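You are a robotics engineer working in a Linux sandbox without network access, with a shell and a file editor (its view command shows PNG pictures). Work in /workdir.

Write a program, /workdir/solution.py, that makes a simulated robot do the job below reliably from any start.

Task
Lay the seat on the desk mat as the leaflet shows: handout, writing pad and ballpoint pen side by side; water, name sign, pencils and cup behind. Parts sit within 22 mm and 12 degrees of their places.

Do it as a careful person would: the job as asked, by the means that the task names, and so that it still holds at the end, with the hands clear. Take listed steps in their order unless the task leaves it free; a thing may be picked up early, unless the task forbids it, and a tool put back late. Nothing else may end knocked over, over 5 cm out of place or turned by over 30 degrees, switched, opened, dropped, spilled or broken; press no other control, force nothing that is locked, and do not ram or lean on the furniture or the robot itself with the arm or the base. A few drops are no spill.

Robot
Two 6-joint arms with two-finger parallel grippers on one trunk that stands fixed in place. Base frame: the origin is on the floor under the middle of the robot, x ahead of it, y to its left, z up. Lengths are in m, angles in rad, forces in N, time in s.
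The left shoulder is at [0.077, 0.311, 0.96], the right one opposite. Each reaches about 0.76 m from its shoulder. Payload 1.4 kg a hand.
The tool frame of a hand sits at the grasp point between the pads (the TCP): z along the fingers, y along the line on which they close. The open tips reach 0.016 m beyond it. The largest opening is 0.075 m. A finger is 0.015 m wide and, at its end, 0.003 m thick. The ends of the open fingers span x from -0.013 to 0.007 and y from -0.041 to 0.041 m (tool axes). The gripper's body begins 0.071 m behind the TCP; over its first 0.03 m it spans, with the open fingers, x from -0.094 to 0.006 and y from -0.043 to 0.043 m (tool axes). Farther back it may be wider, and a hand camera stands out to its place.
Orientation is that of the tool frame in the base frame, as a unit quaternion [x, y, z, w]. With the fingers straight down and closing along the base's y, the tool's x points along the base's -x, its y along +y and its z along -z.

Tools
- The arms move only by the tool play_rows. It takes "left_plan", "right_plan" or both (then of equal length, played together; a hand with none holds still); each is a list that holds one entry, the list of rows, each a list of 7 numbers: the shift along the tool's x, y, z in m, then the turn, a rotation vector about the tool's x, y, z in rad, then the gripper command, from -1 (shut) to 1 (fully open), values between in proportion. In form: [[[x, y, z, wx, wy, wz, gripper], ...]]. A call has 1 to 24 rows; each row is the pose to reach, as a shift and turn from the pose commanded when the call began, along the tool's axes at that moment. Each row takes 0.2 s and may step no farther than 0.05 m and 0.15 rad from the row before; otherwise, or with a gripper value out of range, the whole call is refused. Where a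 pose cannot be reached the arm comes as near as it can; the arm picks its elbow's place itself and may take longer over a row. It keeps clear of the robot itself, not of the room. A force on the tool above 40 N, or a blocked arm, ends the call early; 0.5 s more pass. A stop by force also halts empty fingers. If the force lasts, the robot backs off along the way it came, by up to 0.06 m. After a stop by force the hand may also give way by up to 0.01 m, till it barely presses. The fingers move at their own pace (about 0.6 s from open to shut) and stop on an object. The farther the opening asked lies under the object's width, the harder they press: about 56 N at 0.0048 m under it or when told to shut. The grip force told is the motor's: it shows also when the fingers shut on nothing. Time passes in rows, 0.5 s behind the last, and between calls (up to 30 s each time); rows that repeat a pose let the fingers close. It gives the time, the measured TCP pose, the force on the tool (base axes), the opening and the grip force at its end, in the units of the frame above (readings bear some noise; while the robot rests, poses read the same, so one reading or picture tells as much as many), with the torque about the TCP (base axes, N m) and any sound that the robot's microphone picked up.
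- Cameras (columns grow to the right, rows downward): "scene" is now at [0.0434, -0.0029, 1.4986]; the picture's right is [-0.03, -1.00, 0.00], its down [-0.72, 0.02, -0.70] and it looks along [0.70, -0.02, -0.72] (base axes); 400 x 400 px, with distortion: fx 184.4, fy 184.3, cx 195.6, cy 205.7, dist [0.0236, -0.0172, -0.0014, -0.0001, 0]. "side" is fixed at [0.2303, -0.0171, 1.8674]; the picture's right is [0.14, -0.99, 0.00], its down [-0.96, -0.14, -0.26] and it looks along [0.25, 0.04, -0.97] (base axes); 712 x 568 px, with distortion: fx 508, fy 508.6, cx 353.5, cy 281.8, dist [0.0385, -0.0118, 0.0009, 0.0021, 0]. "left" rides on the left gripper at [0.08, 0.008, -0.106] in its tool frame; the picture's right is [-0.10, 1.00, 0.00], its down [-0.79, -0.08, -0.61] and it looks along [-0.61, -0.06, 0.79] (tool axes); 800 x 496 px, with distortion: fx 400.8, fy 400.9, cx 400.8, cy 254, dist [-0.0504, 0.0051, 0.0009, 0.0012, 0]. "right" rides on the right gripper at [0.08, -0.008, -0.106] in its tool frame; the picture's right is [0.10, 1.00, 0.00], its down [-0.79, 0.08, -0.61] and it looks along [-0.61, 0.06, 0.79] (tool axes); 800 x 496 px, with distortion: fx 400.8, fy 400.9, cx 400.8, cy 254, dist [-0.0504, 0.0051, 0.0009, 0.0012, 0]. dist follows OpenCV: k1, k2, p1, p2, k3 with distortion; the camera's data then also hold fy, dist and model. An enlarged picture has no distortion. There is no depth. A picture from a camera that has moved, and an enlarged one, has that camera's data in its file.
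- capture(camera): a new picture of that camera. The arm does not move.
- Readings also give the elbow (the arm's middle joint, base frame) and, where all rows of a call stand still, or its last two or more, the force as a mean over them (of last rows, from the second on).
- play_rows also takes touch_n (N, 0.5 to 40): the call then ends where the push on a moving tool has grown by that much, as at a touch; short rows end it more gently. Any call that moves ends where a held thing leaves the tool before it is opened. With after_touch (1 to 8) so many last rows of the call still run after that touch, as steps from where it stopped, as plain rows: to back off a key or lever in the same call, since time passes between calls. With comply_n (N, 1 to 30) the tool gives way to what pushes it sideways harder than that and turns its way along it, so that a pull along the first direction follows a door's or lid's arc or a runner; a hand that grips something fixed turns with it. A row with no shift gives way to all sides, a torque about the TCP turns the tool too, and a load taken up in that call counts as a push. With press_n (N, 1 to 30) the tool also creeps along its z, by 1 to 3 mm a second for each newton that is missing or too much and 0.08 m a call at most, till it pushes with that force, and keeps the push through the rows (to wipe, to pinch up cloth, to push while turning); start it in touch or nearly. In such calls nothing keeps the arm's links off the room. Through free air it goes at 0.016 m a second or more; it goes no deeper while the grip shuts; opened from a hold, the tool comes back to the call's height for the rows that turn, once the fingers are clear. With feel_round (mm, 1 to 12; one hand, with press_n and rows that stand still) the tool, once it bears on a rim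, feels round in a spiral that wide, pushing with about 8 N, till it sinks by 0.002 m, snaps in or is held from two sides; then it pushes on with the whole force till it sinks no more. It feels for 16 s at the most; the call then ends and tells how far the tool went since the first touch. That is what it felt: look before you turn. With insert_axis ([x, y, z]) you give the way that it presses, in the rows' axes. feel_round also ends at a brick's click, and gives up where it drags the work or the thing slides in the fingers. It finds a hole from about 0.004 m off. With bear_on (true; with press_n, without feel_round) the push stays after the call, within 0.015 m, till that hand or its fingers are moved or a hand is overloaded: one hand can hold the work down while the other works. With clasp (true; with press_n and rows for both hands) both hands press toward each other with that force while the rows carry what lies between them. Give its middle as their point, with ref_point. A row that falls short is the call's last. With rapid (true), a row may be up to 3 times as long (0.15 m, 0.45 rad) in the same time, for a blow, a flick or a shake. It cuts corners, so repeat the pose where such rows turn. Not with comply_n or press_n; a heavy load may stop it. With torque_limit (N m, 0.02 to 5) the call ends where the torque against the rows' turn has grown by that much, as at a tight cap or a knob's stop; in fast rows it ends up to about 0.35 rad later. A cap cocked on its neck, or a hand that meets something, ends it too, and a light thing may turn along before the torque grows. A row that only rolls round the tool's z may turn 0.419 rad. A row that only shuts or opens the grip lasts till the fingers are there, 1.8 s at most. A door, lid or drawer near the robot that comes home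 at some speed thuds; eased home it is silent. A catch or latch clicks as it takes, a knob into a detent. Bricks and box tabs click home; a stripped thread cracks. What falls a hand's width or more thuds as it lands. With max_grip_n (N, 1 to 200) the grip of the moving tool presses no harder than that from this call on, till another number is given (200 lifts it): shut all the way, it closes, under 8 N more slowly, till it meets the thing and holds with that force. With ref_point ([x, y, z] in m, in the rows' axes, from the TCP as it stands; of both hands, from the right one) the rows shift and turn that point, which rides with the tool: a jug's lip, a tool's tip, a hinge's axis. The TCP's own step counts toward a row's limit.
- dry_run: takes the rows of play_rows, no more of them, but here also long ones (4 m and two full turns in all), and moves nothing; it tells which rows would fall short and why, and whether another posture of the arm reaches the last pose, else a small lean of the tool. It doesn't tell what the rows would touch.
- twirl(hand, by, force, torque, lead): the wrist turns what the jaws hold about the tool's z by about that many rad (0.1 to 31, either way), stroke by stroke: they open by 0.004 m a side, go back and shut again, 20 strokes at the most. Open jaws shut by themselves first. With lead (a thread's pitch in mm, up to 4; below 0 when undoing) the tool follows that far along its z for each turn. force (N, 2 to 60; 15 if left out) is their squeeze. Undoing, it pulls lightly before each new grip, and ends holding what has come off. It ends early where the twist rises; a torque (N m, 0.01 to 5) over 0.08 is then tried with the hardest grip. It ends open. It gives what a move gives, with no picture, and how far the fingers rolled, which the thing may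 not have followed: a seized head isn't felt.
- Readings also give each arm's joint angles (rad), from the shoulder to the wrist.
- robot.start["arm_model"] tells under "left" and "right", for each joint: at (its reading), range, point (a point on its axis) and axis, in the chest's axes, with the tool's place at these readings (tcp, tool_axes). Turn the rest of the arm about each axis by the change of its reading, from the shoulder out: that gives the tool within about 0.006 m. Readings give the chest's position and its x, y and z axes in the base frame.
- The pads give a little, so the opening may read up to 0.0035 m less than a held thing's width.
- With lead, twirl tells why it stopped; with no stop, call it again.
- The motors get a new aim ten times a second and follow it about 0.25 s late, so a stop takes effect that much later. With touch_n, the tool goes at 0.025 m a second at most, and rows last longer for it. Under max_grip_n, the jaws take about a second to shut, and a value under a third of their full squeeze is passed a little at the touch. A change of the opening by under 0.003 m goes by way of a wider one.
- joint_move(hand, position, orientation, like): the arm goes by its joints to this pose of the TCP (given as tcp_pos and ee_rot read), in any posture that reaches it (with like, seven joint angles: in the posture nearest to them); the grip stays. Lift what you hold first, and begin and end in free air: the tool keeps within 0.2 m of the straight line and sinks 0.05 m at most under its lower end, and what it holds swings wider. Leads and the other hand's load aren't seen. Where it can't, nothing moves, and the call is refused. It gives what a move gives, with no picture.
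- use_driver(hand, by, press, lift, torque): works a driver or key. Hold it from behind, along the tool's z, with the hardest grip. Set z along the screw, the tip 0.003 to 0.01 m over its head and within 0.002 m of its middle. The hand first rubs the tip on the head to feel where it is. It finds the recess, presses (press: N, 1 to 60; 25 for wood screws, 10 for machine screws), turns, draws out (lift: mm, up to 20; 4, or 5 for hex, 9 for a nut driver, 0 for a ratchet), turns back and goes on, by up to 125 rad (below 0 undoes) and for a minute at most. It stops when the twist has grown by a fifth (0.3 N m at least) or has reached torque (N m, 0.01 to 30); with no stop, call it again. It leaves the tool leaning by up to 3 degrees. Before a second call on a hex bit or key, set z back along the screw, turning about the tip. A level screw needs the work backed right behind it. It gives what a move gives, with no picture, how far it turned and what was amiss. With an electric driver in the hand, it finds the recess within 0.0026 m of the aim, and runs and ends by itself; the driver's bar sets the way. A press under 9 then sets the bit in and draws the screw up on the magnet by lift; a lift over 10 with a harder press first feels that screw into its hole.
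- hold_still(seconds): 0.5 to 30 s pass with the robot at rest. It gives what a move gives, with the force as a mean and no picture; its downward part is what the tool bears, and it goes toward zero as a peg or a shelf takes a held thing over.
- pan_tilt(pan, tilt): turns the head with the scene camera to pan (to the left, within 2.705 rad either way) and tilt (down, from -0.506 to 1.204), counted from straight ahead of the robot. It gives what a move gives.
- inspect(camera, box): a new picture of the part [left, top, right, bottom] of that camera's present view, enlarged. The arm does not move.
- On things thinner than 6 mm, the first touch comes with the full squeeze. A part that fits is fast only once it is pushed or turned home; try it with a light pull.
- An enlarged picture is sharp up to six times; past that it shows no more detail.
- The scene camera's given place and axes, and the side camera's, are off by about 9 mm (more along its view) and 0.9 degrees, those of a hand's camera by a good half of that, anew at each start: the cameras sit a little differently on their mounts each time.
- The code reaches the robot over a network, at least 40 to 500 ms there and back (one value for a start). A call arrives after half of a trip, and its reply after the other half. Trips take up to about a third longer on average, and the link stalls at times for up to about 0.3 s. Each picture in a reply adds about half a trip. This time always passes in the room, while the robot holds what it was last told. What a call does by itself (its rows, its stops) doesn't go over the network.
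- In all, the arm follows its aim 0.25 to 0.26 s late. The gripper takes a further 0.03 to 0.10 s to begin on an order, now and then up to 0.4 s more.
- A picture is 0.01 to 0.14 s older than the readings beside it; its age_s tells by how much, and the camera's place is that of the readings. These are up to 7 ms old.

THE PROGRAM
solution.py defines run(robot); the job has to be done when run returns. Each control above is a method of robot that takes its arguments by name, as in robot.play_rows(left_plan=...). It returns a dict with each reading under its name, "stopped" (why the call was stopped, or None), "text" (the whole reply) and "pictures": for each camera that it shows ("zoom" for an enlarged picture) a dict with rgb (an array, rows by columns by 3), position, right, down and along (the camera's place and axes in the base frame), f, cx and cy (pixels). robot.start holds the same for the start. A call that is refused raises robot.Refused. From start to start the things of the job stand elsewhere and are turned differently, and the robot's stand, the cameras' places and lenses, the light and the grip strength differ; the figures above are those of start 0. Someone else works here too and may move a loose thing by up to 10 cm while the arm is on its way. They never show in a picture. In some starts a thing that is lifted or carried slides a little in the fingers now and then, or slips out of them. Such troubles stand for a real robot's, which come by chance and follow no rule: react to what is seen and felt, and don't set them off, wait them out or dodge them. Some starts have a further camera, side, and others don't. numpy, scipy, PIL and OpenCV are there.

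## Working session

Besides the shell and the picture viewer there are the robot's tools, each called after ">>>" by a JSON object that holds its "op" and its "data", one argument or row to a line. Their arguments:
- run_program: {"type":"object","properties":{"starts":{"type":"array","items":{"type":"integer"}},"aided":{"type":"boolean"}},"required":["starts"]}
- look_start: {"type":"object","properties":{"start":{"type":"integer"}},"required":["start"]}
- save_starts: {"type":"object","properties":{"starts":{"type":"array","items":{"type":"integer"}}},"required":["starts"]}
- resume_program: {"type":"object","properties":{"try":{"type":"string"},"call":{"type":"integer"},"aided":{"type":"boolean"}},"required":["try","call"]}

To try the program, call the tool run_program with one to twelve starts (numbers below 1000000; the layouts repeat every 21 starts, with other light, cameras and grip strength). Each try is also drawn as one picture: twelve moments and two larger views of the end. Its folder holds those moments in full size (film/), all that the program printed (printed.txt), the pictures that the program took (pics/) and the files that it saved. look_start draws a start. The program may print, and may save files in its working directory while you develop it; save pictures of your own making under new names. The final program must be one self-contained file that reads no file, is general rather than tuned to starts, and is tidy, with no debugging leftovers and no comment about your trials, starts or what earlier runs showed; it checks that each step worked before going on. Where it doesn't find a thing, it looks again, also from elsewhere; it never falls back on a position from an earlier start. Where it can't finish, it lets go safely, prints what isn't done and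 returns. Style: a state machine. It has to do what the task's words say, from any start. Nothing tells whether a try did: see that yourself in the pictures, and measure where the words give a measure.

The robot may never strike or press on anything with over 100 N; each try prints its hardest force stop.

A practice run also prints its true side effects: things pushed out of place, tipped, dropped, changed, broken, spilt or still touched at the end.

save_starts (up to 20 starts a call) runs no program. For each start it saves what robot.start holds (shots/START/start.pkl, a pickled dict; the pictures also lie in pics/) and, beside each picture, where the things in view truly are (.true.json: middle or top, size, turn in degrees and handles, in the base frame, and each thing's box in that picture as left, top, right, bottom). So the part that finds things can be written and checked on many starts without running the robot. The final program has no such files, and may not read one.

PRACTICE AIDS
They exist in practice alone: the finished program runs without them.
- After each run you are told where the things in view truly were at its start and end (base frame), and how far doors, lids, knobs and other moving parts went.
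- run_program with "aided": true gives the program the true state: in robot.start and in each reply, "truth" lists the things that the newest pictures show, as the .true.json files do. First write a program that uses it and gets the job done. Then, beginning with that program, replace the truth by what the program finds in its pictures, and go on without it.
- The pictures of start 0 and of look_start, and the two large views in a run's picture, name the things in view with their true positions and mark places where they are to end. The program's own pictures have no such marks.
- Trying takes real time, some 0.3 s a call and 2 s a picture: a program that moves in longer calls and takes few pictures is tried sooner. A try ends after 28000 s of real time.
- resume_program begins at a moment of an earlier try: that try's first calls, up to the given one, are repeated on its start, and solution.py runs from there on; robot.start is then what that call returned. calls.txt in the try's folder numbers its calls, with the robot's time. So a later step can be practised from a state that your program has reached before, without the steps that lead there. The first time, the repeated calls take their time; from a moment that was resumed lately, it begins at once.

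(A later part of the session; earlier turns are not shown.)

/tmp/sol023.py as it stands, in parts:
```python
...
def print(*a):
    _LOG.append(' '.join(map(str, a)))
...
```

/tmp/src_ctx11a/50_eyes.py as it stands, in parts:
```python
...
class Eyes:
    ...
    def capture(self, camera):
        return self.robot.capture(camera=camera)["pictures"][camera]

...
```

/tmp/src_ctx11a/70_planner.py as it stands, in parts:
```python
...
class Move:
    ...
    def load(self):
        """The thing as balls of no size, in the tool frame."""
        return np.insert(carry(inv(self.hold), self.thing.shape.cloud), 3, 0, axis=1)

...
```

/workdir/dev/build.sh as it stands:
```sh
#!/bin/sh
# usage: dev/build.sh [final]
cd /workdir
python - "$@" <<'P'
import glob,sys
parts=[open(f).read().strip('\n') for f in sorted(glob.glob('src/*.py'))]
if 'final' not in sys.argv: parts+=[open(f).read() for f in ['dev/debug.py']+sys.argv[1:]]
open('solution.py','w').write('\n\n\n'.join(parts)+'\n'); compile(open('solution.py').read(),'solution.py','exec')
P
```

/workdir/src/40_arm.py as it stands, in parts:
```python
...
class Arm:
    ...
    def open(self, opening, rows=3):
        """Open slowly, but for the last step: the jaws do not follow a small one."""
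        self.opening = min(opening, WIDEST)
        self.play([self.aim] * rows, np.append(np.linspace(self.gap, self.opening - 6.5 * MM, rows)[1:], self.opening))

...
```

>>> {"op": "run_program", "data": {
  "starts": [277,278,279,280,281,282,283,284,285,286,287,288]
}}

```text
start 277: the program ran to its end; ended at 1035 s after 557 calls; force stops 0; side effects: none; picture: runs/047_start277/film.png
truly, at the start (base frame, m): handout booklet middle [0.34, -0.328, 0.832], turned 87.0 degrees; blank writing pad middle [0.337, -0.375, 0.832], turned 96.0 degrees; ballpoint pen middle [0.491, 0.269, 0.77], turned 91.0 degrees; sign foot middle [0.457, 0.325, 0.761], turned -11.0 degrees; name plate middle [0.335, -0.42, 0.798], turned -3.0 degrees; sealed water bottle middle [0.506, -0.324, 0.818], turned -15.0 degrees; pencil block middle [0.341, -0.579, 0.767], turned 25.0 degrees; pencil middle [0.24, -0.475, 0.831], turned -93.0 degrees; pencil middle [0.276, -0.477, 0.831], turned -93.0 degrees; cup holder middle [0.55, -0.009, 0.771], turned 97.0 degrees; guest cup middle [0.328, 0.233, 0.793], turned 171.0 degrees; paper sorter middle [0.336, -0.41, 0.771], turned -93.0 degrees; serving board middle [0.412, 0.227, 0.758], turned -89.0 degrees; desk mat middle [0.405, -0.075, 0.751], turned -90.0 degrees; chart handout middle [0.635, -0.436, 0.75], its own corners [[0.481, -0.339, 0.75], [0.492, -0.549, 0.75], [0.789, -0.533, 0.75], [0.778, -0.323, 0.75]], 100% lying open; chart handout middle [0.638, -0.443, 0.751], its own corners [[0.492, -0.334, 0.751], [0.487, -0.544, 0.751], [0.784, -0.552, 0.751], [0.789, -0.342, 0.751]], 100% lying open
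truly, at the end (base frame, m): handout booklet middle [0.365, 0.038, 0.755], turned -90.0 degrees; blank writing pad middle [0.366, -0.135, 0.756], turned -90.0 degrees; ballpoint pen middle [0.365, -0.248, 0.76], turned 90.0 degrees; sign foot middle [0.526, -0.019, 0.764], turned -90.0 degrees; name plate middle [0.526, -0.02, 0.801], turned 90.0 degrees; sealed water bottle middle [0.519, 0.095, 0.82], turned 31.0 degrees; pencil block middle [0.525, -0.145, 0.77], turned -91.0 degrees; pencil middle [0.525, -0.159, 0.832], turned -93.0 degrees; pencil middle [0.525, -0.131, 0.832], turned -119.0 degrees; cup holder middle [0.52, -0.236, 0.771], turned -91.0 degrees; guest cup middle [0.52, -0.221, 0.795], turned 168.0 degrees; paper sorter middle [0.336, -0.41, 0.771], turned -93.0 degrees
truly, parts that move: head chair seat turns from 0 (shut) to 90 (open) degrees: 0 at the start, 0 to 0 on the way, 0 at the end
The seat is laid.

start 278: the program ran to its end; ended at 1025 s after 677 calls; force stops 0; side effects: none; picture: runs/047_start278/film.png
truly, at the start (base frame, m): handout booklet middle [0.434, -0.262, 0.832], turned 99.0 degrees; blank writing pad middle [0.436, -0.307, 0.832], turned 101.0 degrees; ballpoint pen middle [0.59, 0.388, 0.77], turned 91.0 degrees; sign foot middle [0.478, -0.001, 0.764], turned -74.0 degrees; name plate middle [0.437, -0.352, 0.798], turned 2.0 degrees; sealed water bottle middle [0.58, -0.331, 0.818], turned 103.0 degrees; pencil block middle [0.528, -0.158, 0.77], turned 82.0 degrees; pencil middle [0.348, -0.415, 0.831], turned -88.0 degrees; pencil middle [0.384, -0.414, 0.831], turned -88.0 degrees; cup holder middle [0.642, 0.201, 0.771], turned -28.0 degrees; guest cup middle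 [0.42, 0.332, 0.793], turned -146.0 degrees; paper sorter middle [0.437, -0.342, 0.771], turned -88.0 degrees; serving board middle [0.511, 0.347, 0.758], turned -89.0 degrees
truly, at the end (base frame, m): handout booklet middle [0.468, 0.141, 0.755], turned -90.0 degrees; blank writing pad middle [0.468, -0.035, 0.756], turned -91.0 degrees; ballpoint pen middle [0.467, -0.144, 0.76], turned 90.0 degrees; sign foot middle [0.627, 0.081, 0.764], turned -90.0 degrees; name plate middle [0.624, 0.087, 0.801], turned 90.0 degrees; sealed water bottle middle [0.623, 0.198, 0.82], turned 104.0 degrees; pencil block middle [0.621, -0.046, 0.77], turned 93.0 degrees; pencil middle [0.621, -0.032, 0.832], turned -26.0 degrees; pencil middle [0.621, -0.06, 0.832], turned 17.0 degrees; cup holder middle [0.623, -0.138, 0.771], turned -92.0 degrees; guest cup middle [0.622, -0.123, 0.795], turned -177.0 degrees; paper sorter middle [0.437, -0.342, 0.771], turned -88.0 degrees
truly, parts that move: head chair seat turns from 0 (shut) to 90 (open) degrees: 0 at the start, 0 to 0 on the way, 0 at the end
PICK: the left arm was stopped: stopped in row 5 (left hand): the held thing left the tool; the commanded pose is now the measured one
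The seat is laid.

start 279: the program ran to its end; ended at 1057 s after 645 calls; force stops 0; side effects: none; picture: runs/047_start279/film.png
truly, at the start (base frame, m): handout booklet middle [0.441, -0.262, 0.832], turned 103.0 degrees; blank writing pad middle [0.446, -0.307, 0.832], turned 105.0 degrees; ballpoint pen middle [0.566, 0.367, 0.77], turned 90.0 degrees; sign foot middle [0.424, 0.035, 0.764], turned 99.0 degrees; name plate middle [0.451, -0.352, 0.798], turned 6.0 degrees; sealed water bottle middle [0.416, -0.164, 0.82], turned 92.0 degrees; pencil block middle [0.598, -0.089, 0.77], turned -37.0 degrees; pencil middle [0.366, -0.422, 0.831], turned -84.0 degrees; pencil middle [0.402, -0.418, 0.831], turned -84.0 degrees; cup holder middle [0.532, 0.046, 0.771], turned 30.0 degrees; guest cup middle [0.384, 0.328, 0.793], turned -105.0 degrees; serving board middle [0.486, 0.326, 0.758], turned -90.0 degrees; paper sorter middle [0.45, -0.342, 0.771], turned -84.0 degrees
truly, at the end (base frame, m): handout booklet middle [0.467, 0.139, 0.755], turned -91.0 degrees; blank writing pad middle [0.467, -0.034, 0.756], turned -90.0 degrees; ballpoint pen middle [0.459, -0.151, 0.76], turned 90.0 degrees; sign foot middle [0.626, 0.084, 0.764], turned 90.0 degrees; name plate middle [0.626, 0.089, 0.801], turned 90.0 degrees; sealed water bottle middle [0.624, 0.201, 0.82], turned 78.0 degrees; pencil block middle [0.618, -0.046, 0.77], turned -90.0 degrees; pencil middle [0.618, -0.057, 0.832], turned -30.0 degrees; pencil middle [0.618, -0.032, 0.832], turned 30.0 degrees; cup holder middle [0.625, -0.136, 0.771], turned -90.0 degrees; guest cup middle [0.625, -0.122, 0.795], turned -121.0 degrees
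truly, parts that move: head chair seat turns from 0 (shut) to 90 (open) degrees: 0 at the start, 0 to 0 on the way, 0 at the end
The seat is laid.

start 280: the program ran to its end; ended at 906 s after 605 calls; force stops 0; side effects: none; picture: runs/047_start280/film.png
truly, at the start (base frame, m): handout booklet middle [0.387, -0.186, 0.832], turned 99.0 degrees; blank writing pad middle [0.386, -0.231, 0.832], turned 98.0 degrees; ballpoint pen middle [0.534, 0.421, 0.77], turned 90.0 degrees; sign foot middle [0.57, 0.327, 0.766], turned 81.0 degrees; name plate middle [0.385, -0.276, 0.798], turned -1.0 degrees; sealed water bottle middle [0.548, -0.461, 0.776], turned -151.0 degrees; pencil block middle [0.652, -0.146, 0.767], turned 158.0 degrees; pencil middle [0.292, -0.335, 0.831], turned -91.0 degrees; pencil middle [0.328, -0.335, 0.831], turned -91.0 degrees; cup holder middle [0.487, 0.15, 0.771], turned 126.0 degrees; guest cup middle [0.313, 0.398, 0.793], turned -86.0 degrees; desk mat middle [0.455, 0.075, 0.751], turned -90.0 degrees; paper sorter middle [0.385, -0.266, 0.771], turned -91.0 degrees; serving board middle [0.455, 0.38, 0.758], turned -90.0 degrees
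truly, at the end (base frame, m): handout booklet middle [0.417, 0.188, 0.755], turned -90.0 degrees; blank writing pad middle [0.418, 0.014, 0.756], turned -90.0 degrees; ballpoint pen middle [0.414, -0.098, 0.76], turned 90.0 degrees; sign foot middle [0.573, 0.13, 0.764], turned -91.0 degrees; name plate middle [0.573, 0.129, 0.801], turned 90.0 degrees; sealed water bottle middle [0.572, 0.252, 0.82], turned 132.0 degrees; pencil block middle [0.577, 0.004, 0.77], turned -90.0 degrees; pencil middle [0.577, 0.018, 0.832], turned -74.0 degrees; pencil middle [0.577, -0.01, 0.832], turned -31.0 degrees; cup holder middle [0.573, -0.087, 0.771], turned -91.0 degrees; guest cup middle [0.575, -0.075, 0.795], turned -42.0 degrees; serving board middle [0.455, 0.38, 0.758], turned -90.0 degrees; paper sorter middle [0.386, -0.265, 0.771], turned -91.0 degrees
truly, parts that move: head chair seat turns from 0 (shut) to 90 (open) degrees: 0 at the start, 0 to 0 on the way, 0 at the end
PICK: the cup is no longer where it was
The seat is laid.

start 281: the program ran to its end; ended at 1032 s after 723 calls; force stops 0; side effects: none; picture: runs/047_start281/film.png
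truly, at the start (base frame, m): handout booklet middle [0.397, -0.132, 0.832], turned 151.0 degrees; blank writing pad middle [0.398, -0.177, 0.832], turned 105.0 degrees; ballpoint pen middle [0.522, 0.484, 0.77], turned 90.0 degrees; sign foot middle [0.536, 0.122, 0.764], turned 55.0 degrees; name plate middle [0.4, -0.222, 0.798], turned 2.0 degrees; sealed water bottle middle [0.37, -0.489, 0.817], turned 64.0 degrees; pencil block middle [0.383, -0.339, 0.771], turned 86.0 degrees; pencil middle [0.31, -0.285, 0.831], turned -88.0 degrees; pencil middle [0.346, -0.284, 0.831], turned -88.0 degrees; cup holder middle [0.428, 0.256, 0.771], turned 20.0 degrees; guest cup middle [0.308, 0.462, 0.793], turned -43.0 degrees; serving board middle [0.442, 0.443, 0.758], turned -90.0 degrees; paper sorter middle [0.4, -0.212, 0.771], turned -88.0 degrees; gel pen middle [0.607, -0.643, 0.755], turned 92.0 degrees; desk mat middle [0.455, 0.125, 0.751], turned -90.0 degrees
truly, at the end (base frame, m): handout booklet middle [0.418, 0.238, 0.755], turned -91.0 degrees; blank writing pad middle [0.417, 0.063, 0.756], turned -91.0 degrees; ballpoint pen middle [0.418, -0.042, 0.76], turned 90.0 degrees; sign foot middle [0.574, 0.179, 0.764], turned -90.0 degrees; name plate middle [0.575, 0.179, 0.801], turned 90.0 degrees; sealed water bottle middle [0.57, 0.3, 0.82], turned 155.0 degrees; pencil block middle [0.572, 0.049, 0.77], turned -91.0 degrees; pencil middle [0.572, 0.062, 0.832], turned -28.0 degrees; pencil middle [0.576, 0.036, 0.832], turned -28.0 degrees; cup holder middle [0.575, -0.036, 0.771], turned -90.0 degrees; guest cup middle [0.577, -0.023, 0.795], turned -115.0 degrees; serving board middle [0.442, 0.443, 0.758], turned -90.0 degrees
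truly, parts that move: head chair seat turns from 0 (shut) to 90 (open) degrees: 0 at the start, 0 to 0 on the way, 0 at the end
INSERT: the second pencil does not go into the pencil block
The seat is laid.

start 282: the program ran to its end; ended at 1040 s after 590 calls; force stops 0; side effects: none; picture: runs/047_start282/film.png
truly, at the start (base frame, m): handout booklet middle [0.494, -0.332, 0.832], turned 91.0 degrees; blank writing pad middle [0.489, -0.376, 0.832], turned 93.0 degrees; ballpoint pen middle [0.654, 0.281, 0.77], turned 88.0 degrees; sign foot middle [0.726, 0.173, 0.766], turned 61.0 degrees; name plate middle [0.485, -0.421, 0.798], turned -6.0 degrees; sealed water bottle middle [0.619, -0.245, 0.82], turned -107.0 degrees; pencil block middle [0.449, -0.244, 0.77], turned 18.0 degrees; pencil middle [0.387, -0.472, 0.831], turned -96.0 degrees; pencil middle [0.423, -0.475, 0.831], turned -96.0 degrees; cup holder middle [0.541, 0.044, 0.771], turned -45.0 degrees; guest cup middle [0.449, 0.247, 0.793], turned -92.0 degrees; paper sorter middle [0.486, -0.411, 0.771], turned -96.0 degrees; serving board middle [0.574, 0.243, 0.758], turned -92.0 degrees
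truly, at the end (base frame, m): handout booklet middle [0.518, 0.039, 0.755], turned -91.0 degrees; blank writing pad middle [0.517, -0.131, 0.756], turned -91.0 degrees; ballpoint pen middle [0.511, -0.248, 0.76], turned 90.0 degrees; sign foot middle [0.674, -0.018, 0.764], turned -90.0 degrees; name plate middle [0.676, -0.012, 0.801], turned 90.0 degrees; sealed water bottle middle [0.667, 0.095, 0.82], turned -75.0 degrees; pencil block middle [0.667, -0.147, 0.77], turned -90.0 degrees; pencil middle [0.667, -0.132, 0.832], turned -16.0 degrees; pencil middle [0.67, -0.157, 0.832], turned -62.0 degrees; cup holder middle [0.661, -0.24, 0.771], turned -88.0 degrees; guest cup middle [0.659, -0.225, 0.795], turned -152.0 degrees; paper sorter middle [0.486, -0.411, 0.771], turned -96.0 degrees
truly, parts that move: head chair seat turns from 0 (shut) to 90 (open) degrees: 0 at the start, 0 to 0 on the way, 0 at the end
The seat is laid.

start 283: the program ran to its end; ended at 903 s after 562 calls; force stops 0; side effects: none; picture: runs/047_start283/film.png
truly, at the start (base frame, m): handout booklet middle [0.483, -0.181, 0.832], turned 96.0 degrees; blank writing pad middle [0.482, -0.226, 0.832], turned 98.0 degrees; ballpoint pen middle [0.623, 0.439, 0.77], turned 91.0 degrees; sign foot middle [0.721, 0.152, 0.764], turned 94.0 degrees; name plate middle [0.482, -0.271, 0.798], turned -1.0 degrees; sealed water bottle middle [0.742, -0.042, 0.818], turned 55.0 degrees; pencil block middle [0.433, -0.462, 0.767], turned 66.0 degrees; pencil middle [0.389, -0.33, 0.831], turned -91.0 degrees; pencil middle [0.425, -0.33, 0.831], turned -91.0 degrees; cup holder middle [0.404, 0.273, 0.771], turned 83.0 degrees; guest cup middle [0.419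, 0.393, 0.793], turned -89.0 degrees; desk mat middle [0.555, 0.075, 0.751], turned -90.0 degrees; paper sorter middle [0.482, -0.261, 0.771], turned -91.0 degrees; serving board middle [0.544, 0.396, 0.758], turned -89.0 degrees
truly, at the end (base frame, m): handout booklet middle [0.517, 0.189, 0.755], turned -90.0 degrees; blank writing pad middle [0.516, 0.015, 0.756], turned -91.0 degrees; ballpoint pen middle [0.513, -0.098, 0.76], turned 90.0 degrees; sign foot middle [0.685, 0.134, 0.764], turned 94.0 degrees; name plate middle [0.685, 0.134, 0.801], turned 94.0 degrees; sealed water bottle middle [0.672, 0.252, 0.82], turned 100.0 degrees; pencil block middle [0.674, 0.008, 0.77], turned 90.0 degrees; pencil middle [0.678, -0.007, 0.832], turned -119.0 degrees; pencil middle [0.675, 0.023, 0.832], turned -43.0 degrees; cup holder middle [0.669, -0.085, 0.771], turned -91.0 degrees; guest cup middle [0.671, -0.07, 0.795], turned -166.0 degrees
truly, parts that move: head chair seat turns from 0 (shut) to 90 (open) degrees: 0 at the start, 0 to 0 on the way, 0 at the end
The seat is laid.

start 284: the program ran to its end; ended at 980 s after 565 calls; force stops 0; side effects: none; picture: runs/047_start284/film.png
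truly, at the start (base frame, m): handout booklet middle [0.448, -0.185, 0.832], turned 96.0 degrees; blank writing pad middle [0.448, -0.23, 0.832], turned 99.0 degrees; ballpoint pen middle [0.584, 0.421, 0.77], turned 90.0 degrees; sign foot middle [0.553, 0.336, 0.766], turned -105.0 degrees; name plate middle [0.448, -0.275, 0.798], turned 0.0 degrees; sealed water bottle middle [0.541, -0.46, 0.817], turned -68.0 degrees; pencil block middle [0.632, -0.122, 0.77], turned 44.0 degrees; pencil middle [0.356, -0.335, 0.831], turned -90.0 degrees; pencil middle [0.392, -0.335, 0.831], turned -90.0 degrees; cup holder middle [0.539, 0.091, 0.771], turned 148.0 degrees; guest cup middle [0.456, 0.403, 0.793], turned 66.0 degrees; paper sorter middle [0.448, -0.265, 0.771], turned -90.0 degrees; desk mat middle [0.505, 0.075, 0.751], turned -90.0 degrees; serving board middle [0.505, 0.38, 0.758], turned -90.0 degrees
truly, at the end (base frame, m): handout booklet middle [0.468, 0.184, 0.755], turned -90.0 degrees; blank writing pad middle [0.469, 0.016, 0.756], turned -90.0 degrees; ballpoint pen middle [0.465, -0.097, 0.76], turned 90.0 degrees; sign foot middle [0.629, 0.13, 0.764], turned 90.0 degrees; name plate middle [0.629, 0.139, 0.801], turned 90.0 degrees; sealed water bottle middle [0.619, 0.251, 0.82], turned 7.0 degrees; pencil block middle [0.624, 0.004, 0.77], turned -90.0 degrees; pencil middle [0.625, 0.018, 0.832], turned 1.0 degrees; pencil middle [0.625, -0.01, 0.832], turned 31.0 degrees; cup holder middle [0.622, -0.093, 0.771], turned -92.0 degrees; guest cup middle [0.623, -0.079, 0.795], turned 92.0 degrees
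truly, parts that move: head chair seat turns from 0 (shut) to 90 (open) degrees: 0 at the start, 0 to 0 on the way, 0 at the end
The seat is laid.

start 285: the program ran to its end; ended at 1073 s after 583 calls; force stops 0; side effects: none; picture: runs/047_start285/film.png
truly, at the start (base frame, m): handout booklet middle [0.398, -0.185, 0.832], turned 96.0 degrees; blank writing pad middle [0.398, -0.23, 0.832], turned 99.0 degrees; ballpoint pen middle [0.534, 0.421, 0.77], turned 90.0 degrees; sign foot middle [0.582, 0.274, 0.765], turned 103.0 degrees; name plate middle [0.398, -0.275, 0.798], turned 0.0 degrees; sealed water bottle middle [0.328, -0.43, 0.817], turned 58.0 degrees; pencil block middle [0.387, -0.15, 0.769], turned -1.0 degrees; pencil middle [0.306, -0.335, 0.831], turned -90.0 degrees; pencil middle [0.342, -0.335, 0.831], turned -90.0 degrees; cup holder middle [0.296, 0.246, 0.771], turned 161.0 degrees; guest cup middle [0.4, 0.394, 0.793], turned 139.0 degrees; desk mat middle [0.455, 0.075, 0.751], turned -90.0 degrees; paper sorter middle [0.398, -0.265, 0.771], turned -90.0 degrees; serving board middle [0.455, 0.38, 0.758], turned -90.0 degrees
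truly, at the end (base frame, m): handout booklet middle [0.418, 0.19, 0.755], turned -90.0 degrees; blank writing pad middle [0.417, 0.012, 0.756], turned -90.0 degrees; ballpoint pen middle [0.416, -0.096, 0.76], turned 90.0 degrees; sign foot middle [0.577, 0.13, 0.764], turned 90.0 degrees; name plate middle [0.574, 0.134, 0.801], turned 90.0 degrees; sealed water bottle middle [0.562, 0.238, 0.82], turned 74.0 degrees; pencil block middle [0.571, 0.001, 0.77], turned 91.0 degrees; pencil middle [0.571, -0.013, 0.832], turned -44.0 degrees; pencil middle [0.57, 0.015, 0.832], turned -59.0 degrees; cup holder middle [0.573, -0.087, 0.771], turned -90.0 degrees; guest cup middle [0.572, -0.075, 0.795], turned 171.0 degrees; serving board middle [0.455, 0.38, 0.758], turned -90.0 degrees
truly, parts that move: head chair seat turns from 0 (shut) to 90 (open) degrees: 0 at the start, 0 to 0 on the way, 0 at the end
CARRY: the cup has left the fingers
The seat is laid.

start 286: the program ran to its end; ended at 1119 s after 637 calls; force stops 0; side effects: none; picture: runs/047_start286/film.png
truly, at the start (base frame, m): handout booklet middle [0.398, -0.285, 0.832], turned 96.0 degrees; blank writing pad middle [0.398, -0.33, 0.832], turned 99.0 degrees; ballpoint pen middle [0.535, 0.348, 0.77], turned 98.0 degrees; sign foot middle [0.43, 0.071, 0.764], turned -106.0 degrees; name plate middle [0.398, -0.375, 0.798], turned 0.0 degrees; sealed water bottle middle [0.495, -0.507, 0.817], turned 180.0 degrees; pencil block middle [0.571, -0.23, 0.77], turned 48.0 degrees; pencil middle [0.306, -0.435, 0.831], turned -90.0 degrees; pencil middle [0.342, -0.435, 0.831], turned -90.0 degrees; cup holder middle [0.599, 0.092, 0.771], turned -65.0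 degrees; guest cup middle [0.339, 0.278, 0.793], turned -82.0 degrees; paper sorter middle [0.398, -0.365, 0.771], turned -90.0 degrees; serving board middle [0.463, 0.296, 0.758], turned -82.0 degrees; desk mat middle [0.455, -0.025, 0.751], turned -90.0 degrees
truly, at the end (base frame, m): handout booklet middle [0.418, 0.088, 0.755], turned -90.0 degrees; blank writing pad middle [0.418, -0.086, 0.756], turned -90.0 degrees; ballpoint pen middle [0.404, -0.194, 0.76], turned 90.0 degrees; sign foot middle [0.573, 0.033, 0.764], turned -92.0 degrees; name plate middle [0.573, 0.033, 0.801], turned 88.0 degrees; sealed water bottle middle [0.569, 0.144, 0.82], turned -90.0 degrees; pencil block middle [0.577, -0.099, 0.77], turned 87.0 degrees; pencil middle [0.576, -0.112, 0.832], turned -108.0 degrees; pencil middle [0.573, -0.083, 0.832], turned -30.0 degrees; cup holder middle [0.574, -0.187, 0.771], turned -90.0 degrees; guest cup middle [0.574, -0.172, 0.795], turned -123.0 degrees; paper sorter middle [0.398, -0.365, 0.771], turned -90.0 degrees
truly, parts that move: head chair seat turns from 0 (shut) to 90 (open) degrees: 0 at the start, 0 to 0 on the way, 0 at the end
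INSERT: the second pencil does not go into the pencil block
PICK: the cup is no longer where it was
The seat is laid.

start 287: the program ran to its end; ended at 920 s after 571 calls; force stops 0; side effects: none; picture: runs/047_start287/film.png
truly, at the start (base frame, m): handout booklet middle [0.453, -0.241, 0.832], turned 98.0 degrees; blank writing pad middle [0.455, -0.286, 0.832], turned 101.0 degrees; ballpoint pen middle [0.584, 0.371, 0.77], turned 90.0 degrees; sign foot middle [0.636, 0.284, 0.766], turned 76.0 degrees; name plate middle [0.457, -0.331, 0.798], turned 2.0 degrees; sealed water bottle middle [0.501, -0.148, 0.82], turned -142.0 degrees; pencil block middle [0.634, -0.199, 0.769], turned -76.0 degrees; pencil middle [0.367, -0.394, 0.831], turned -88.0 degrees; pencil middle [0.403, -0.393, 0.831], turned -88.0 degrees; cup holder middle [0.427, 0.222, 0.771], turned 172.0 degrees; guest cup middle [0.414, 0.318, 0.793], turned -84.0 degrees; serving board middle [0.505, 0.33, 0.758], turned -90.0 degrees; paper sorter middle [0.456, -0.321, 0.771], turned -88.0 degrees
truly, at the end (base frame, m): handout booklet middle [0.468, 0.14, 0.755], turned -90.0 degrees; blank writing pad middle [0.466, -0.029, 0.756], turned -92.0 degrees; ballpoint pen middle [0.456, -0.147, 0.76], turned 90.0 degrees; sign foot middle [0.626, 0.081, 0.764], turned -90.0 degrees; name plate middle [0.626, 0.086, 0.801], turned 90.0 degrees; sealed water bottle middle [0.617, 0.202, 0.82], turned -112.0 degrees; pencil block middle [0.615, -0.047, 0.77], turned -90.0 degrees; pencil middle [0.615, -0.062, 0.832], turned -91.0 degrees; pencil middle [0.615, -0.033, 0.832], turned 30.0 degrees; cup holder middle [0.624, -0.137, 0.771], turned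 -93.0 degrees; guest cup middle [0.623, -0.124, 0.795], turned -120.0 degrees
truly, parts that move: head chair seat turns from 0 (shut) to 90 (open) degrees: 0 at the start, 0 to 0 on the way, 0 at the end
The seat is laid.

start 288: the program ran to its end; ended at 1119 s after 787 calls; force stops 0; side effects: none; picture: runs/047_start288/film.png
truly, at the start (base frame, m): handout booklet middle [0.341, -0.307, 0.832], turned 103.0 degrees; blank writing pad middle [0.345, -0.352, 0.832], turned 102.0 degrees; ballpoint pen middle [0.51, 0.346, 0.77], turned 89.0 degrees; sign foot middle [0.297, 0.129, 0.764], turned 59.0 degrees; name plate middle [0.348, -0.397, 0.798], turned 5.0 degrees; sealed water bottle middle [0.444, -0.156, 0.82], turned -161.0 degrees; pencil block middle [0.248, -0.16, 0.77], turned 9.0 degrees; pencil middle [0.262, -0.465, 0.831], turned -85.0 degrees; pencil middle [0.298, -0.462, 0.831], turned -85.0 degrees; cup holder middle [0.445, 0.236, 0.772], turned 36.0 degrees; guest cup middle [0.305, 0.308, 0.793], turned -91.0 degrees; paper sorter middle [0.347, -0.387, 0.771], turned -85.0 degrees; desk mat middle [0.405, -0.025, 0.751], turned -90.0 degrees; serving board middle [0.43, 0.306, 0.758], turned -91.0 degrees; chart handout middle [0.635, -0.386, 0.75], its own corners [[0.481, -0.289, 0.75], [0.492, -0.499, 0.75], [0.789, -0.483, 0.75], [0.778, -0.273, 0.75]], 100% lying open; chart handout middle [0.638, -0.393, 0.751], its own corners [[0.492, -0.284, 0.751], [0.487, -0.494, 0.751], [0.784, -0.502, 0.751], [0.789, -0.292, 0.751]], 100% lying open
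truly, at the end (base frame, m): handout booklet middle [0.365, 0.083, 0.755], turned -93.0 degrees; blank writing pad middle [0.366, -0.087, 0.756], turned -90.0 degrees; ballpoint pen middle [0.365, -0.199, 0.76], turned 90.0 degrees; sign foot middle [0.525, 0.033, 0.764], turned 90.0 degrees; name plate middle [0.525, 0.031, 0.801], turned 90.0 degrees; sealed water bottle middle [0.518, 0.144, 0.82], turned -113.0 degrees; pencil block middle [0.525, -0.092, 0.77], turned -89.0 degrees; pencil middle [0.524, -0.078, 0.832], turned -73.0 degrees; pencil middle [0.526, -0.106, 0.832], turned 75.0 degrees; cup holder middle [0.525, -0.188, 0.771], turned -89.0 degrees; guest cup middle [0.526, -0.173, 0.795], turned 152.0 degrees; paper sorter middle [0.347, -0.387, 0.771], turned -85.0 degrees
truly, parts that move: head chair seat turns from 0 (shut) to 90 (open) degrees: 0 at the start, 0 to 0 on the way, 0 at the end
CARRY: the right arm was stopped: stopped in row 12 (right hand): the held thing left the tool; the commanded pose is now the measured one
PUSH: the handout is no longer where it was
The seat is laid.
```

```bash
cd /workdir && ls runs/047_start285 runs/047_start285/pics | head -20; tail -75 runs/047_start285/calls.txt | cut -c1-170; grep -n "^WELL\|^SQUARELY\|^ROUGHLY\|WELL.*=" src/*.py | head
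```

```text
runs/047_start285:
calls.txt
film
film.png
pics
printed.txt
solution.py

runs/047_start285/pics:
000_left.json
000_left.png
000_right.json
000_right.png
000_scene.json
000_scene.png
000_side.json
000_side.png
008_scene.json
008_scene.png
009_zoom.json
509 950.5 s joint_move
510 954.5 s play_rows
511 958.1 s play_rows
512 959.2 s joint_move
513 959.6 s inspect
514 960.2 s inspect
515 960.8 s inspect
516 961.4 s inspect
517 961.9 s inspect
518 962.5 s inspect
519 963.1 s inspect
520 963.7 s inspect
521 964.2 s inspect
522 964.8 s inspect
523 975.7 s play_rows
524 977.0 s hold_still
525 977.4 s capture
526 980.5 s play_rows
527 982.6 s play_rows
528 984.1 s play_rows
529 985.4 s play_rows
530 986.7 s hold_still
531 988.1 s hold_still
532 989.5 s hold_still
533 990.8 s play_rows
534 992.1 s play_rows
535 993.4 s play_rows
536 994.7 s hold_still
537 996.1 s hold_still
538 997.5 s hold_still
539 999.3 s play_rows
540 1000.4 s play_rows
541 1001.7 s play_rows
542 1003.0 s hold_still
543 1004.4 s hold_still
544 1005.8 s hold_still
545 1007.9 s play_rows
546 1016.5 s play_rows
547 1018.0 s play_rows
548 1019.5 s hold_still
549 1019.8 s capture
550 1020.5 s inspect
551 1025.2 s play_rows
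552 1026.5 s hold_still
553 1026.9 s inspect
554 1030.5 s play_rows
555 1031.9 s hold_still
556 1032.3 s inspect
557 1034.8 s play_rows
558 1036.1 s hold_still
559 1036.5 s capture
560 1037.2 s inspect
561 1038.8 s hold_still
562 1039.2 s inspect
563 1042.6 s play_rows
564 1043.7 s joint_move
565 1045.0 s hold_still
566 1045.4 s inspect
567 1047.8 s play_rows
568 1050.5 s play_rows
569 1053.5 s play_rows
570 1055.0 s play_rows
571 1056.9 s play_rows
572 1062.6 s play_rows
573 1067.0 s play_rows
574 1067.3 s inspect
575 1067.9 s inspect
576 1068.5 s inspect
577 1069.1 s inspect
578 1069.6 s inspect
579 1070.2 s inspect
580 1070.8 s inspect
581 1071.3 s inspect
582 1071.9 s inspect
583 1072.5 s inspect
src/70_planner.py:13:SQUARELY, WELL, ROUGHLY = (12 * MM, 6 * DEG), (19 * MM, 9.5 * DEG), (42 * MM, 29 * DEG)
```

View /workdir/runs/047_start285/film.png

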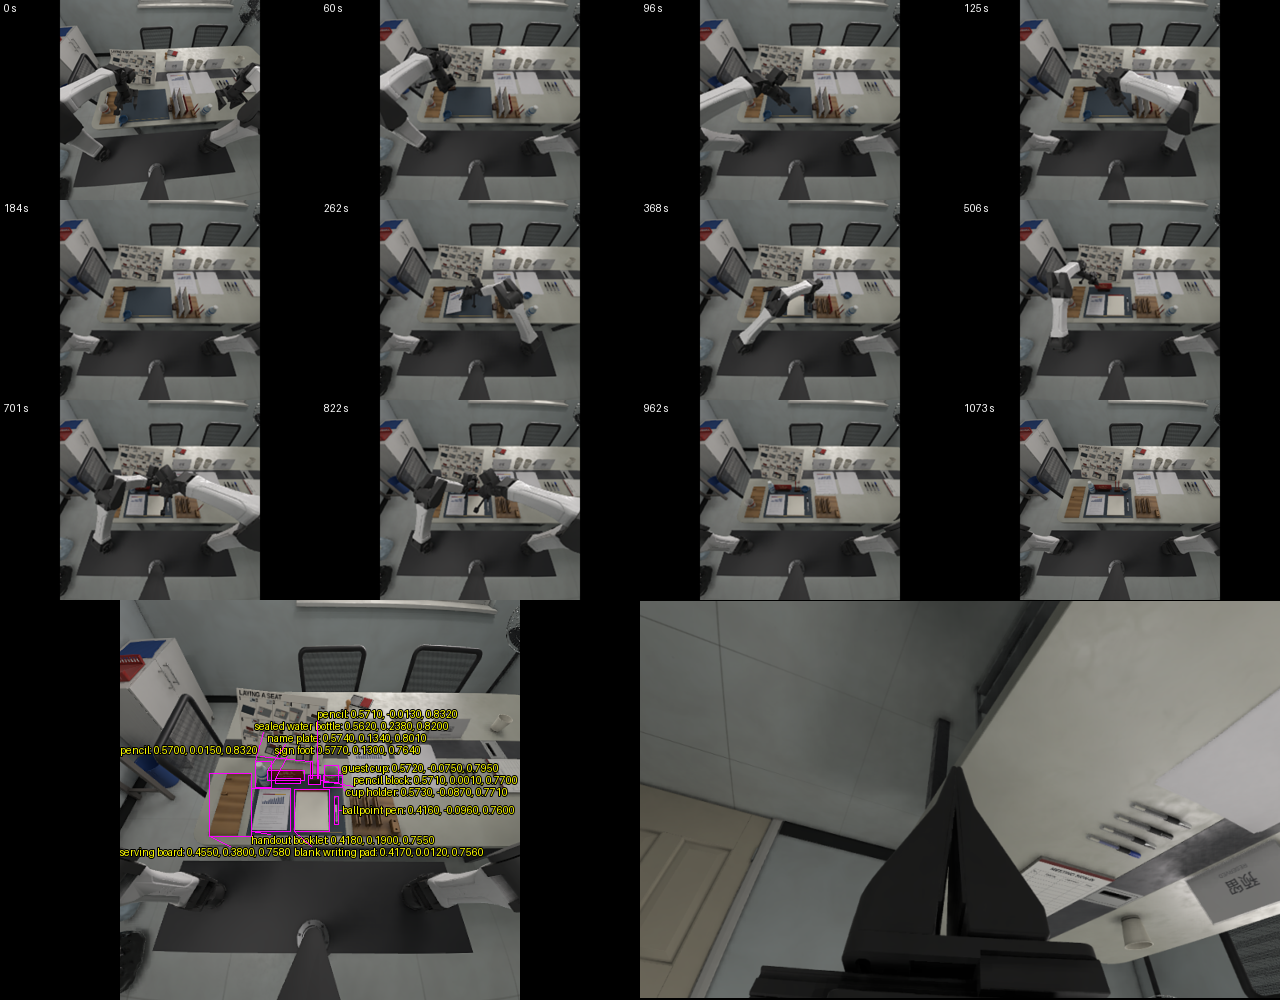

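```bash
cd /workdir && awk '{printf "%s:%s ", $1, substr($4,1,1)} END{print ""}' runs/047_start285/calls.txt | grep -o "\([0-9]*:[a-z] \)\{6\}[0-9]*:h [0-9]*:h [0-9]*:h \([0-9]*:[a-z] \)\{50\}" | head -3; cat > dev/g9.py <<'E'
"""bottle set-down: reading vs aim"""
import glob,pickle,sys,numpy as np
for d in sorted(glob.glob('runs/'+sys.argv[1]+'*')):
    R=pickle.load(open(d+'/record.pkl','rb'))
    idx=[i for i,(n,k,r) in enumerate(R) if k.get('max_grip_n',0)==30]
    i=idx[-1]; h='left' if 'left_plan' in R[i][1] else 'right'
    o=[]
    for m in R[i:]:
        if h+'_finger_gap' not in m[2]: continue
        o.append((m[0][0],np.round(np.array(m[2][h+'_tcp_pos'])*1e3).astype(int).tolist(),round(m[2][h+'_finger_gap']*1e3)))
        if m[2][h+'_grasp_force']<1: break
    print(d[14:],h,o[-4:])
E
python dev/g9.py 046; grep -n "bottle" runs/046_start272/log.txt | tail -12 | cut -c1-250
```

```text
480:h 481:c 482:p 483:p 484:p 485:p 486:h 487:h 488:h 489:p 490:p 491:h 492:h 493:h 494:p 495:p 496:p 497:p 498:p 499:p 500:h 501:h 502:h 503:p 504:p 505:h 506:h 507:p 508:j 509:j 510:p 511:p 512:j 513:i 514:i 515:i 516:i 517:i 518:i 519:i 520:i 521:i 522:i 523:p 524:h 525:c 526:p 527:p 528:p 529:p 530:h 531:h 532:h 533:p 534:p 535:p 536:h 537:h 538:h 
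256 right [('h', [514, 104, 926], 29), ('p', [514, 105, 902], 29), ('p', [517, 107, 900], 30), ('p', [517, 108, 898], 40)]
266 left [('h', [617, 204, 904], 29), ('p', [618, 203, 884], 29), ('p', [625, 201, 883], 29), ('p', [625, 201, 884], 40)]
267 right [('h', [523, 140, 906], 30), ('p', [523, 139, 888], 30), ('p', [528, 144, 887], 30), ('p', [526, 143, 883], 40)]
268 right [('h', [570, 143, 901], 29), ('p', [570, 141, 881], 29), ('p', [574, 146, 880], 29), ('p', [575, 145, 877], 40)]
269 left [('h', [615, 201, 914], 30), ('p', [613, 200, 897], 30), ('p', [618, 199, 896], 30), ('p', [618, 199, 893], 40)]
270 right [('h', [614, 195, 905], 29), ('p', [615, 196, 891], 29), ('p', [617, 198, 890], 29), ('p', [616, 197, 884], 40)]
271 right [('h', [567, 143, 909], 29), ('p', [566, 143, 892], 29), ('p', [571, 147, 891], 29), ('p', [572, 147, 892], 40)]
272 right [('h', [607, 202, 918], 29), ('p', [608, 204, 905], 29), ('p', [611, 206, 905], 29), ('p', [610, 206, 900], 40)]
273 left [('h', [661, 251, 922], 30), ('p', [659, 254, 901], 30), ('p', [666, 252, 900], 30), ('p', [666, 252, 899], 40)]
274 right [('h', [562, 200, 917], 29), ('p', [562, 200, 902], 29), ('p', [564, 204, 901], 29), ('p', [564, 204, 902], 39)]
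275 right [('h', [674, 145, 896], 29), ('p', [671, 145, 880], 29), ('p', [672, 147, 879], 29), ('p', [673, 147, 879], 40)]
276 left [('h', [617, 203, 902], 30), ('p', [618, 202, 885], 30), ('p', [621, 202, 884], 30), ('p', [621, 202, 881], 40)]
408:#389 t654 pick bottle right h-0t80>h45t80 PLACE [   9. -502.   -0.]>[120. 177.   3.]
```

```bash
cd /workdir && ls runs/047_start285/pics | grep -v zoom | tail -14; cat > solution.py <<'E'
def run(robot):
    h='left'
    f=lambda r:f"{r[h+'_finger_gap']*1e3:.1f}/{r[h+'_grasp_force']}{'!' if r['stopped'] else ''} {r[h+'_tcp_pos']} {r[h+'_ee_rot']}"
    print(f(robot.start))
    for i in range(4): print(f(robot.hold_still(seconds=0.5)))
    robot.capture(camera='left')
    for i in range(3): print(f(robot.play_rows(left_plan=[[[0]*6+[2*62.6/75-1]]*2])))
    for i in range(2): print(f(robot.hold_still(seconds=0.5)))
E
```

```text
478_left.json
478_left.png
502_right.json
502_right.png
512_right.json
512_right.png
530_left.json
530_left.png
576_left.json
576_left.png
601_left.json
601_left.png
611_left.json
611_left.png
```

>>> {"op": "resume_program", "data": {
  "try": "047_start285",
  "call": 499
}}

```text
start 285: the program ran to its end; ended at 943 s after 10 calls; force stops 0; side effects: seat cup is still touched; picture: runs/048_start285/film.png
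truly, at the start (base frame, m): handout booklet middle [0.398, -0.185, 0.832], turned 96.0 degrees; blank writing pad middle [0.398, -0.23, 0.832], turned 99.0 degrees; ballpoint pen middle [0.534, 0.421, 0.77], turned 90.0 degrees; sign foot middle [0.582, 0.274, 0.765], turned 103.0 degrees; name plate middle [0.398, -0.275, 0.798], turned 0.0 degrees; sealed water bottle middle [0.328, -0.43, 0.817], turned 58.0 degrees; pencil block middle [0.387, -0.15, 0.769], turned -1.0 degrees; pencil middle [0.306, -0.335, 0.831], turned -90.0 degrees; pencil middle [0.342, -0.335, 0.831], turned -90.0 degrees; cup holder middle [0.296, 0.246, 0.771], turned 161.0 degrees; guest cup middle [0.4, 0.394, 0.793], turned 139.0 degrees; desk mat middle [0.455, 0.075, 0.751], turned -90.0 degrees; paper sorter middle [0.398, -0.265, 0.771], turned -90.0 degrees; serving board middle [0.455, 0.38, 0.758], turned -90.0 degrees
truly, at the end (base frame, m): handout booklet middle [0.418, 0.19, 0.755], turned -90.0 degrees; blank writing pad middle [0.417, 0.012, 0.756], turned -90.0 degrees; ballpoint pen middle [0.416, -0.096, 0.76], turned 90.0 degrees; sign foot middle [0.577, 0.13, 0.764], turned 90.0 degrees; name plate middle [0.574, 0.134, 0.801], turned 90.0 degrees; sealed water bottle middle [0.562, 0.238, 0.82], turned 74.0 degrees; pencil block middle [0.571, 0.001, 0.77], turned 91.0 degrees; pencil middle [0.571, -0.013, 0.832], turned -44.0 degrees; pencil middle [0.57, 0.015, 0.832], turned -59.0 degrees; cup holder middle [0.573, -0.087, 0.771], turned -90.0 degrees; guest cup middle [0.4, 0.394, 0.793], turned 139.0 degrees; serving board middle [0.455, 0.38, 0.758], turned -90.0 degrees; desk mat middle [0.455, 0.075, 0.751], turned -90.0 degrees
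truly, parts that move: head chair seat turns from 0 (shut) to 90 (open) degrees: 0 at the start, 0 to 0 on the way, 0 at the end
65.7/0.0! [0.3976, 0.3973, 0.8256] [0.207, 0.838, -0.139, 0.486]
61.8/5.5 [0.3977, 0.3972, 0.8258] [0.208, 0.837, -0.139, 0.486]
60.7/2.2 [0.3977, 0.3972, 0.8258] [0.208, 0.837, -0.139, 0.486]
65.0/2.0 [0.3977, 0.3972, 0.8258] [0.208, 0.837, -0.139, 0.486]
63.2/3.2 [0.3977, 0.3971, 0.8258] [0.208, 0.837, -0.139, 0.486]
62.9/2.2 [0.3977, 0.3971, 0.8258] [0.208, 0.837, -0.139, 0.486]
62.9/2.1 [0.3977, 0.3971, 0.8258] [0.208, 0.837, -0.139, 0.486]
62.9/1.3 [0.3977, 0.3971, 0.8258] [0.208, 0.837, -0.139, 0.486]
62.9/1.6 [0.3977, 0.3971, 0.8258] [0.208, 0.837, -0.139, 0.486]
62.9/2.1 [0.3977, 0.3971, 0.8258] [0.208, 0.837, -0.139, 0.486]
```

```bash
cd /workdir && sh dev/build.sh final && cmp solution.py /tmp/final_047.py && echo restored
```

```text
restored
```

```bash
cd /workdir && python -c "
from PIL import Image
a=Image.open('runs/047_start285/pics/576_left.png');b=Image.open('runs/047_start285/pics/601_left.png')
c=Image.new('RGB',(1600,496));c.paste(a,(0,0));c.paste(b,(800,0));c.resize((1100,341)).save('/tmp/c.png')"; sed -n 492,512p runs/047_start285/calls.txt; for r in 037 038 039 040 041 042; do echo "== $r"; grep -v "^import\|^def" runs/${r}_start256/solution.py | cut -c1-200 | head -8; cut -c1-420 runs/${r}_start256/printed.txt | head -8; done
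```

```text
492 919.3 s hold_still
493 920.6 s hold_still
494 922.6 s play_rows
495 924.4 s play_rows
496 925.5 s play_rows
497 926.7 s play_rows
498 928.5 s play_rows
499 929.8 s play_rows
500 931.1 s hold_still
501 932.5 s hold_still
502 933.9 s hold_still
503 936.0 s play_rows
504 943.3 s play_rows
505 944.7 s hold_still
506 946.1 s hold_still
507 948.4 s play_rows
508 949.5 s joint_move
509 950.5 s joint_move
510 954.5 s play_rows
511 958.1 s play_rows
512 959.2 s joint_move
== 037
    r = robot.start
    for h in ("left", "right"):
        print(h, r[h + "_tcp_pos"], r[h + "_ee_rot"], r[h + "_finger_gap"], r[h + "_grasp_force"], r[h + "_contact_force"])
    print(r["stopped"], r["text"][:300])
left [0.145, 0.5578, 1.02] [-0.579, 0.802, 0.086, 0.118] 0.0002 30.6 [0.5, -1.1, -0.2]
right [0.3186, 0.2421, 0.8435] [-0.455, 0.829, 0.182, 0.271] 0.0596 1.6 [-0.6, -0.5, -0.4]
None time: 749.1
left_tcp_pos: [0.145, 0.5578, 1.02]
left_ee_rot: [-0.579, 0.802, 0.086, 0.118]
left_contact_force: [0.5, -1.1, -0.2]
left_mean force: [0.03, -0.34, -0.24]
left_ft_torque: [-0.02, 0.0, 0.03]
== 038
    h='right'; o=''
    for gaps,n in [([59.5]*2,4.5)]*3:
        r=robot.play_rows(**{h+'_plan':[[[0]*6+[float(2*g/75-1)] for g in gaps]]},**(dict(max_grip_n=n) if n else {}))
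        o+=f"{gaps[-1]:.1f}:{r[h+'_finger_gap']*1e3:.1f}/{r[h+'_grasp_force']}@{r['time']%100:.1f}{'!' if r['stopped'] else ''}{r.get('sound','')} "
    print(o)
59.5:63.0/1.8@46.5! 59.5:59.2/0.0@48.1! 59.5:59.4/0.8@49.1 
== 039
    h='right'; o=''
    for gaps,n in [(np.linspace(a,b,13)[1:],200) for a,b in ((75,69.1),(69.1,65.9),(65.9,62.7),(62.7,59.5))]+[([59.5]*2,0)]:
        r=robot.play_rows(**{h+'_plan':[[[0]*6+[float(2*g/75-1)] for g in gaps]]},**(dict(max_grip_n=n) if n else {}))
        o+=f"{gaps[-1]:.1f}:{r[h+'_finger_gap']*1e3:.1f}/{r[h+'_grasp_force']}@{r['time']%100:.1f}{'!' if r['stopped'] else ''}{r.get('sound','')} "
    print(o)
69.1:69.0/0.1@49.7 65.9:66.0/0.7@53.5 62.7:62.6/1.9@62.5 59.5:64.0/0.1@64.6! 59.5:60.0/3.1@65.9 
== 040
    h='right'; o=''
    for gaps,n in [([62.5]*2,25)]*3+[([59.4]*2,25)]*3:
        r=robot.play_rows(**{h+'_plan':[[[0]*6+[float(2*g/75-1)] for g in gaps]]},**(dict(max_grip_n=n) if n else {}))
        o+=f"{gaps[-1]:.1f}:{r[h+'_finger_gap']*1e3:.1f}/{r[h+'_grasp_force']}@{r['time']%100:.1f}{'!' if r['stopped'] else ''}{r.get('sound','')} "
    print(o)
62.5:60.3/6.4@47.3 62.5:62.5/1.1@48.9 62.5:62.5/1.5@49.9 59.4:62.9/0.0@51.0! 59.4:59.7/0.0@52.1! 59.4:59.3/1.6@53.1 
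== 041
    def go(h,gaps,n,dz=0,k=3):
        t=robot.capture(camera='scene')['time'] if k else 0
        r=robot.play_rows(**{h+'_plan':[[[0,0,dz*(i%2==0)*(len(gaps)%2==0 or len(gaps)==1 or i<len(gaps)-1),0,0,0,float(2*g/75-1)] for i,g in enumerate(gaps)]]},max_grip_n=n)
        o=f"{h[0]} n{n} {len(gaps)}x>{gaps[-1]:.1f}{'m' if dz else ''}{'!' if r['stopped'] else ''}: "
        for i in range(k):
            o+=f"{r['time']-t:.1f}s {r[h+'_finger_gap']*1e3:.1f}/{r[h+'_grasp_force']} "
            r=robot.capture(camera='scene')
        if k: print(o)
Traceback (most recent call last):
  File "solution.py", line 13, in run
    go('left',[75]*3,200,0,0); go('left',[62.5],n,dz,5)
                               ~~^^^^^^^^^^^^^^^^^^^^^^
== 042
    sign=[1]
    def go(h,g,rows,n,dz=0):
        t=robot.hold_still(seconds=0.5)['time']; sign[0]*=-1 if dz else 1
        r=robot.play_rows(**{h+'_plan':[[[0,0,sign[0]*dz*(i+1),0,0,0,float(2*g/75-1)] for i in range(rows)]]},max_grip_n=n)
        return f"{r['time']-t:.1f}s:{r[h+'_finger_gap']*1e3:.1f}/{r[h+'_grasp_force']}{'!' if r['stopped'] else ''}"
    for n in (200,25,4.5):
        for a in (75,65.7):
            o=[]
200 75 0.8s:62.5/0.0 1.1s:62.7/0.1 1.2s:62.5/0.1 1.4s:62.6/0.1 1.6s:62.6/0.0 1.1s:62.9/0.1 1.1s:62.9/0.1 1.4s:62.7/0.1 1.0s:62.6/0.0
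200 65.7 1.3s:62.8/0.0 1.0s:63.0/0.1 1.3s:62.9/0.0 1.4s:62.6/0.0 1.6s:62.7/0.1 1.4s:63.2/0.1 1.3s:62.5/0.0 1.0s:62.7/0.0 1.0s:62.7/0.1
25 75 1.4s:62.4/0.0 1.1s:62.7/0.0 1.2s:62.4/0.0 1.4s:62.6/0.0 2.1s:62.5/0.1 1.5s:62.2/0.2 1.3s:63.2/0.1 1.4s:63.1/0.0 1.4s:62.7/0.1
25 65.7 1.4s:62.7/0.0 1.1s:63.1/0.1 1.2s:62.7/0.0 1.4s:62.9/0.1 1.6s:63.3/0.0 1.3s:62.7/0.2 1.4s:62.9/0.2 1.0s:62.9/0.0 1.0s:63.1/0.0
4.5 75 0.8s:65.1/0.1 1.1s:61.7/0.0 1.2s:62.0/0.0 1.4s:62.9/0.0 1.6s:61.8/0.2 1.3s:62.5/0.1 1.4s:62.1/0.0 1.6s:61.6/0.2 1.6s:61.8/0.2
4.5 65.7 1.4s:61.7/0.1 1.1s:61.5/0.1 1.2s:62.1/0.0 1.4s:61.9/0.0 1.6s:62.7/0.1 1.4s:62.1/0.0 1.3s:61.8/0.1 1.5s:61.9/0.1 1.0s:62.2/0.0
69 1.0s:69.1/0.0 0.8s:69.1/0.0 0.8s:69.1/0.0
65.8 1.5s:65.3/0.2! 0.8s:65.5/0.5 0.8s:65.5/0.9
```

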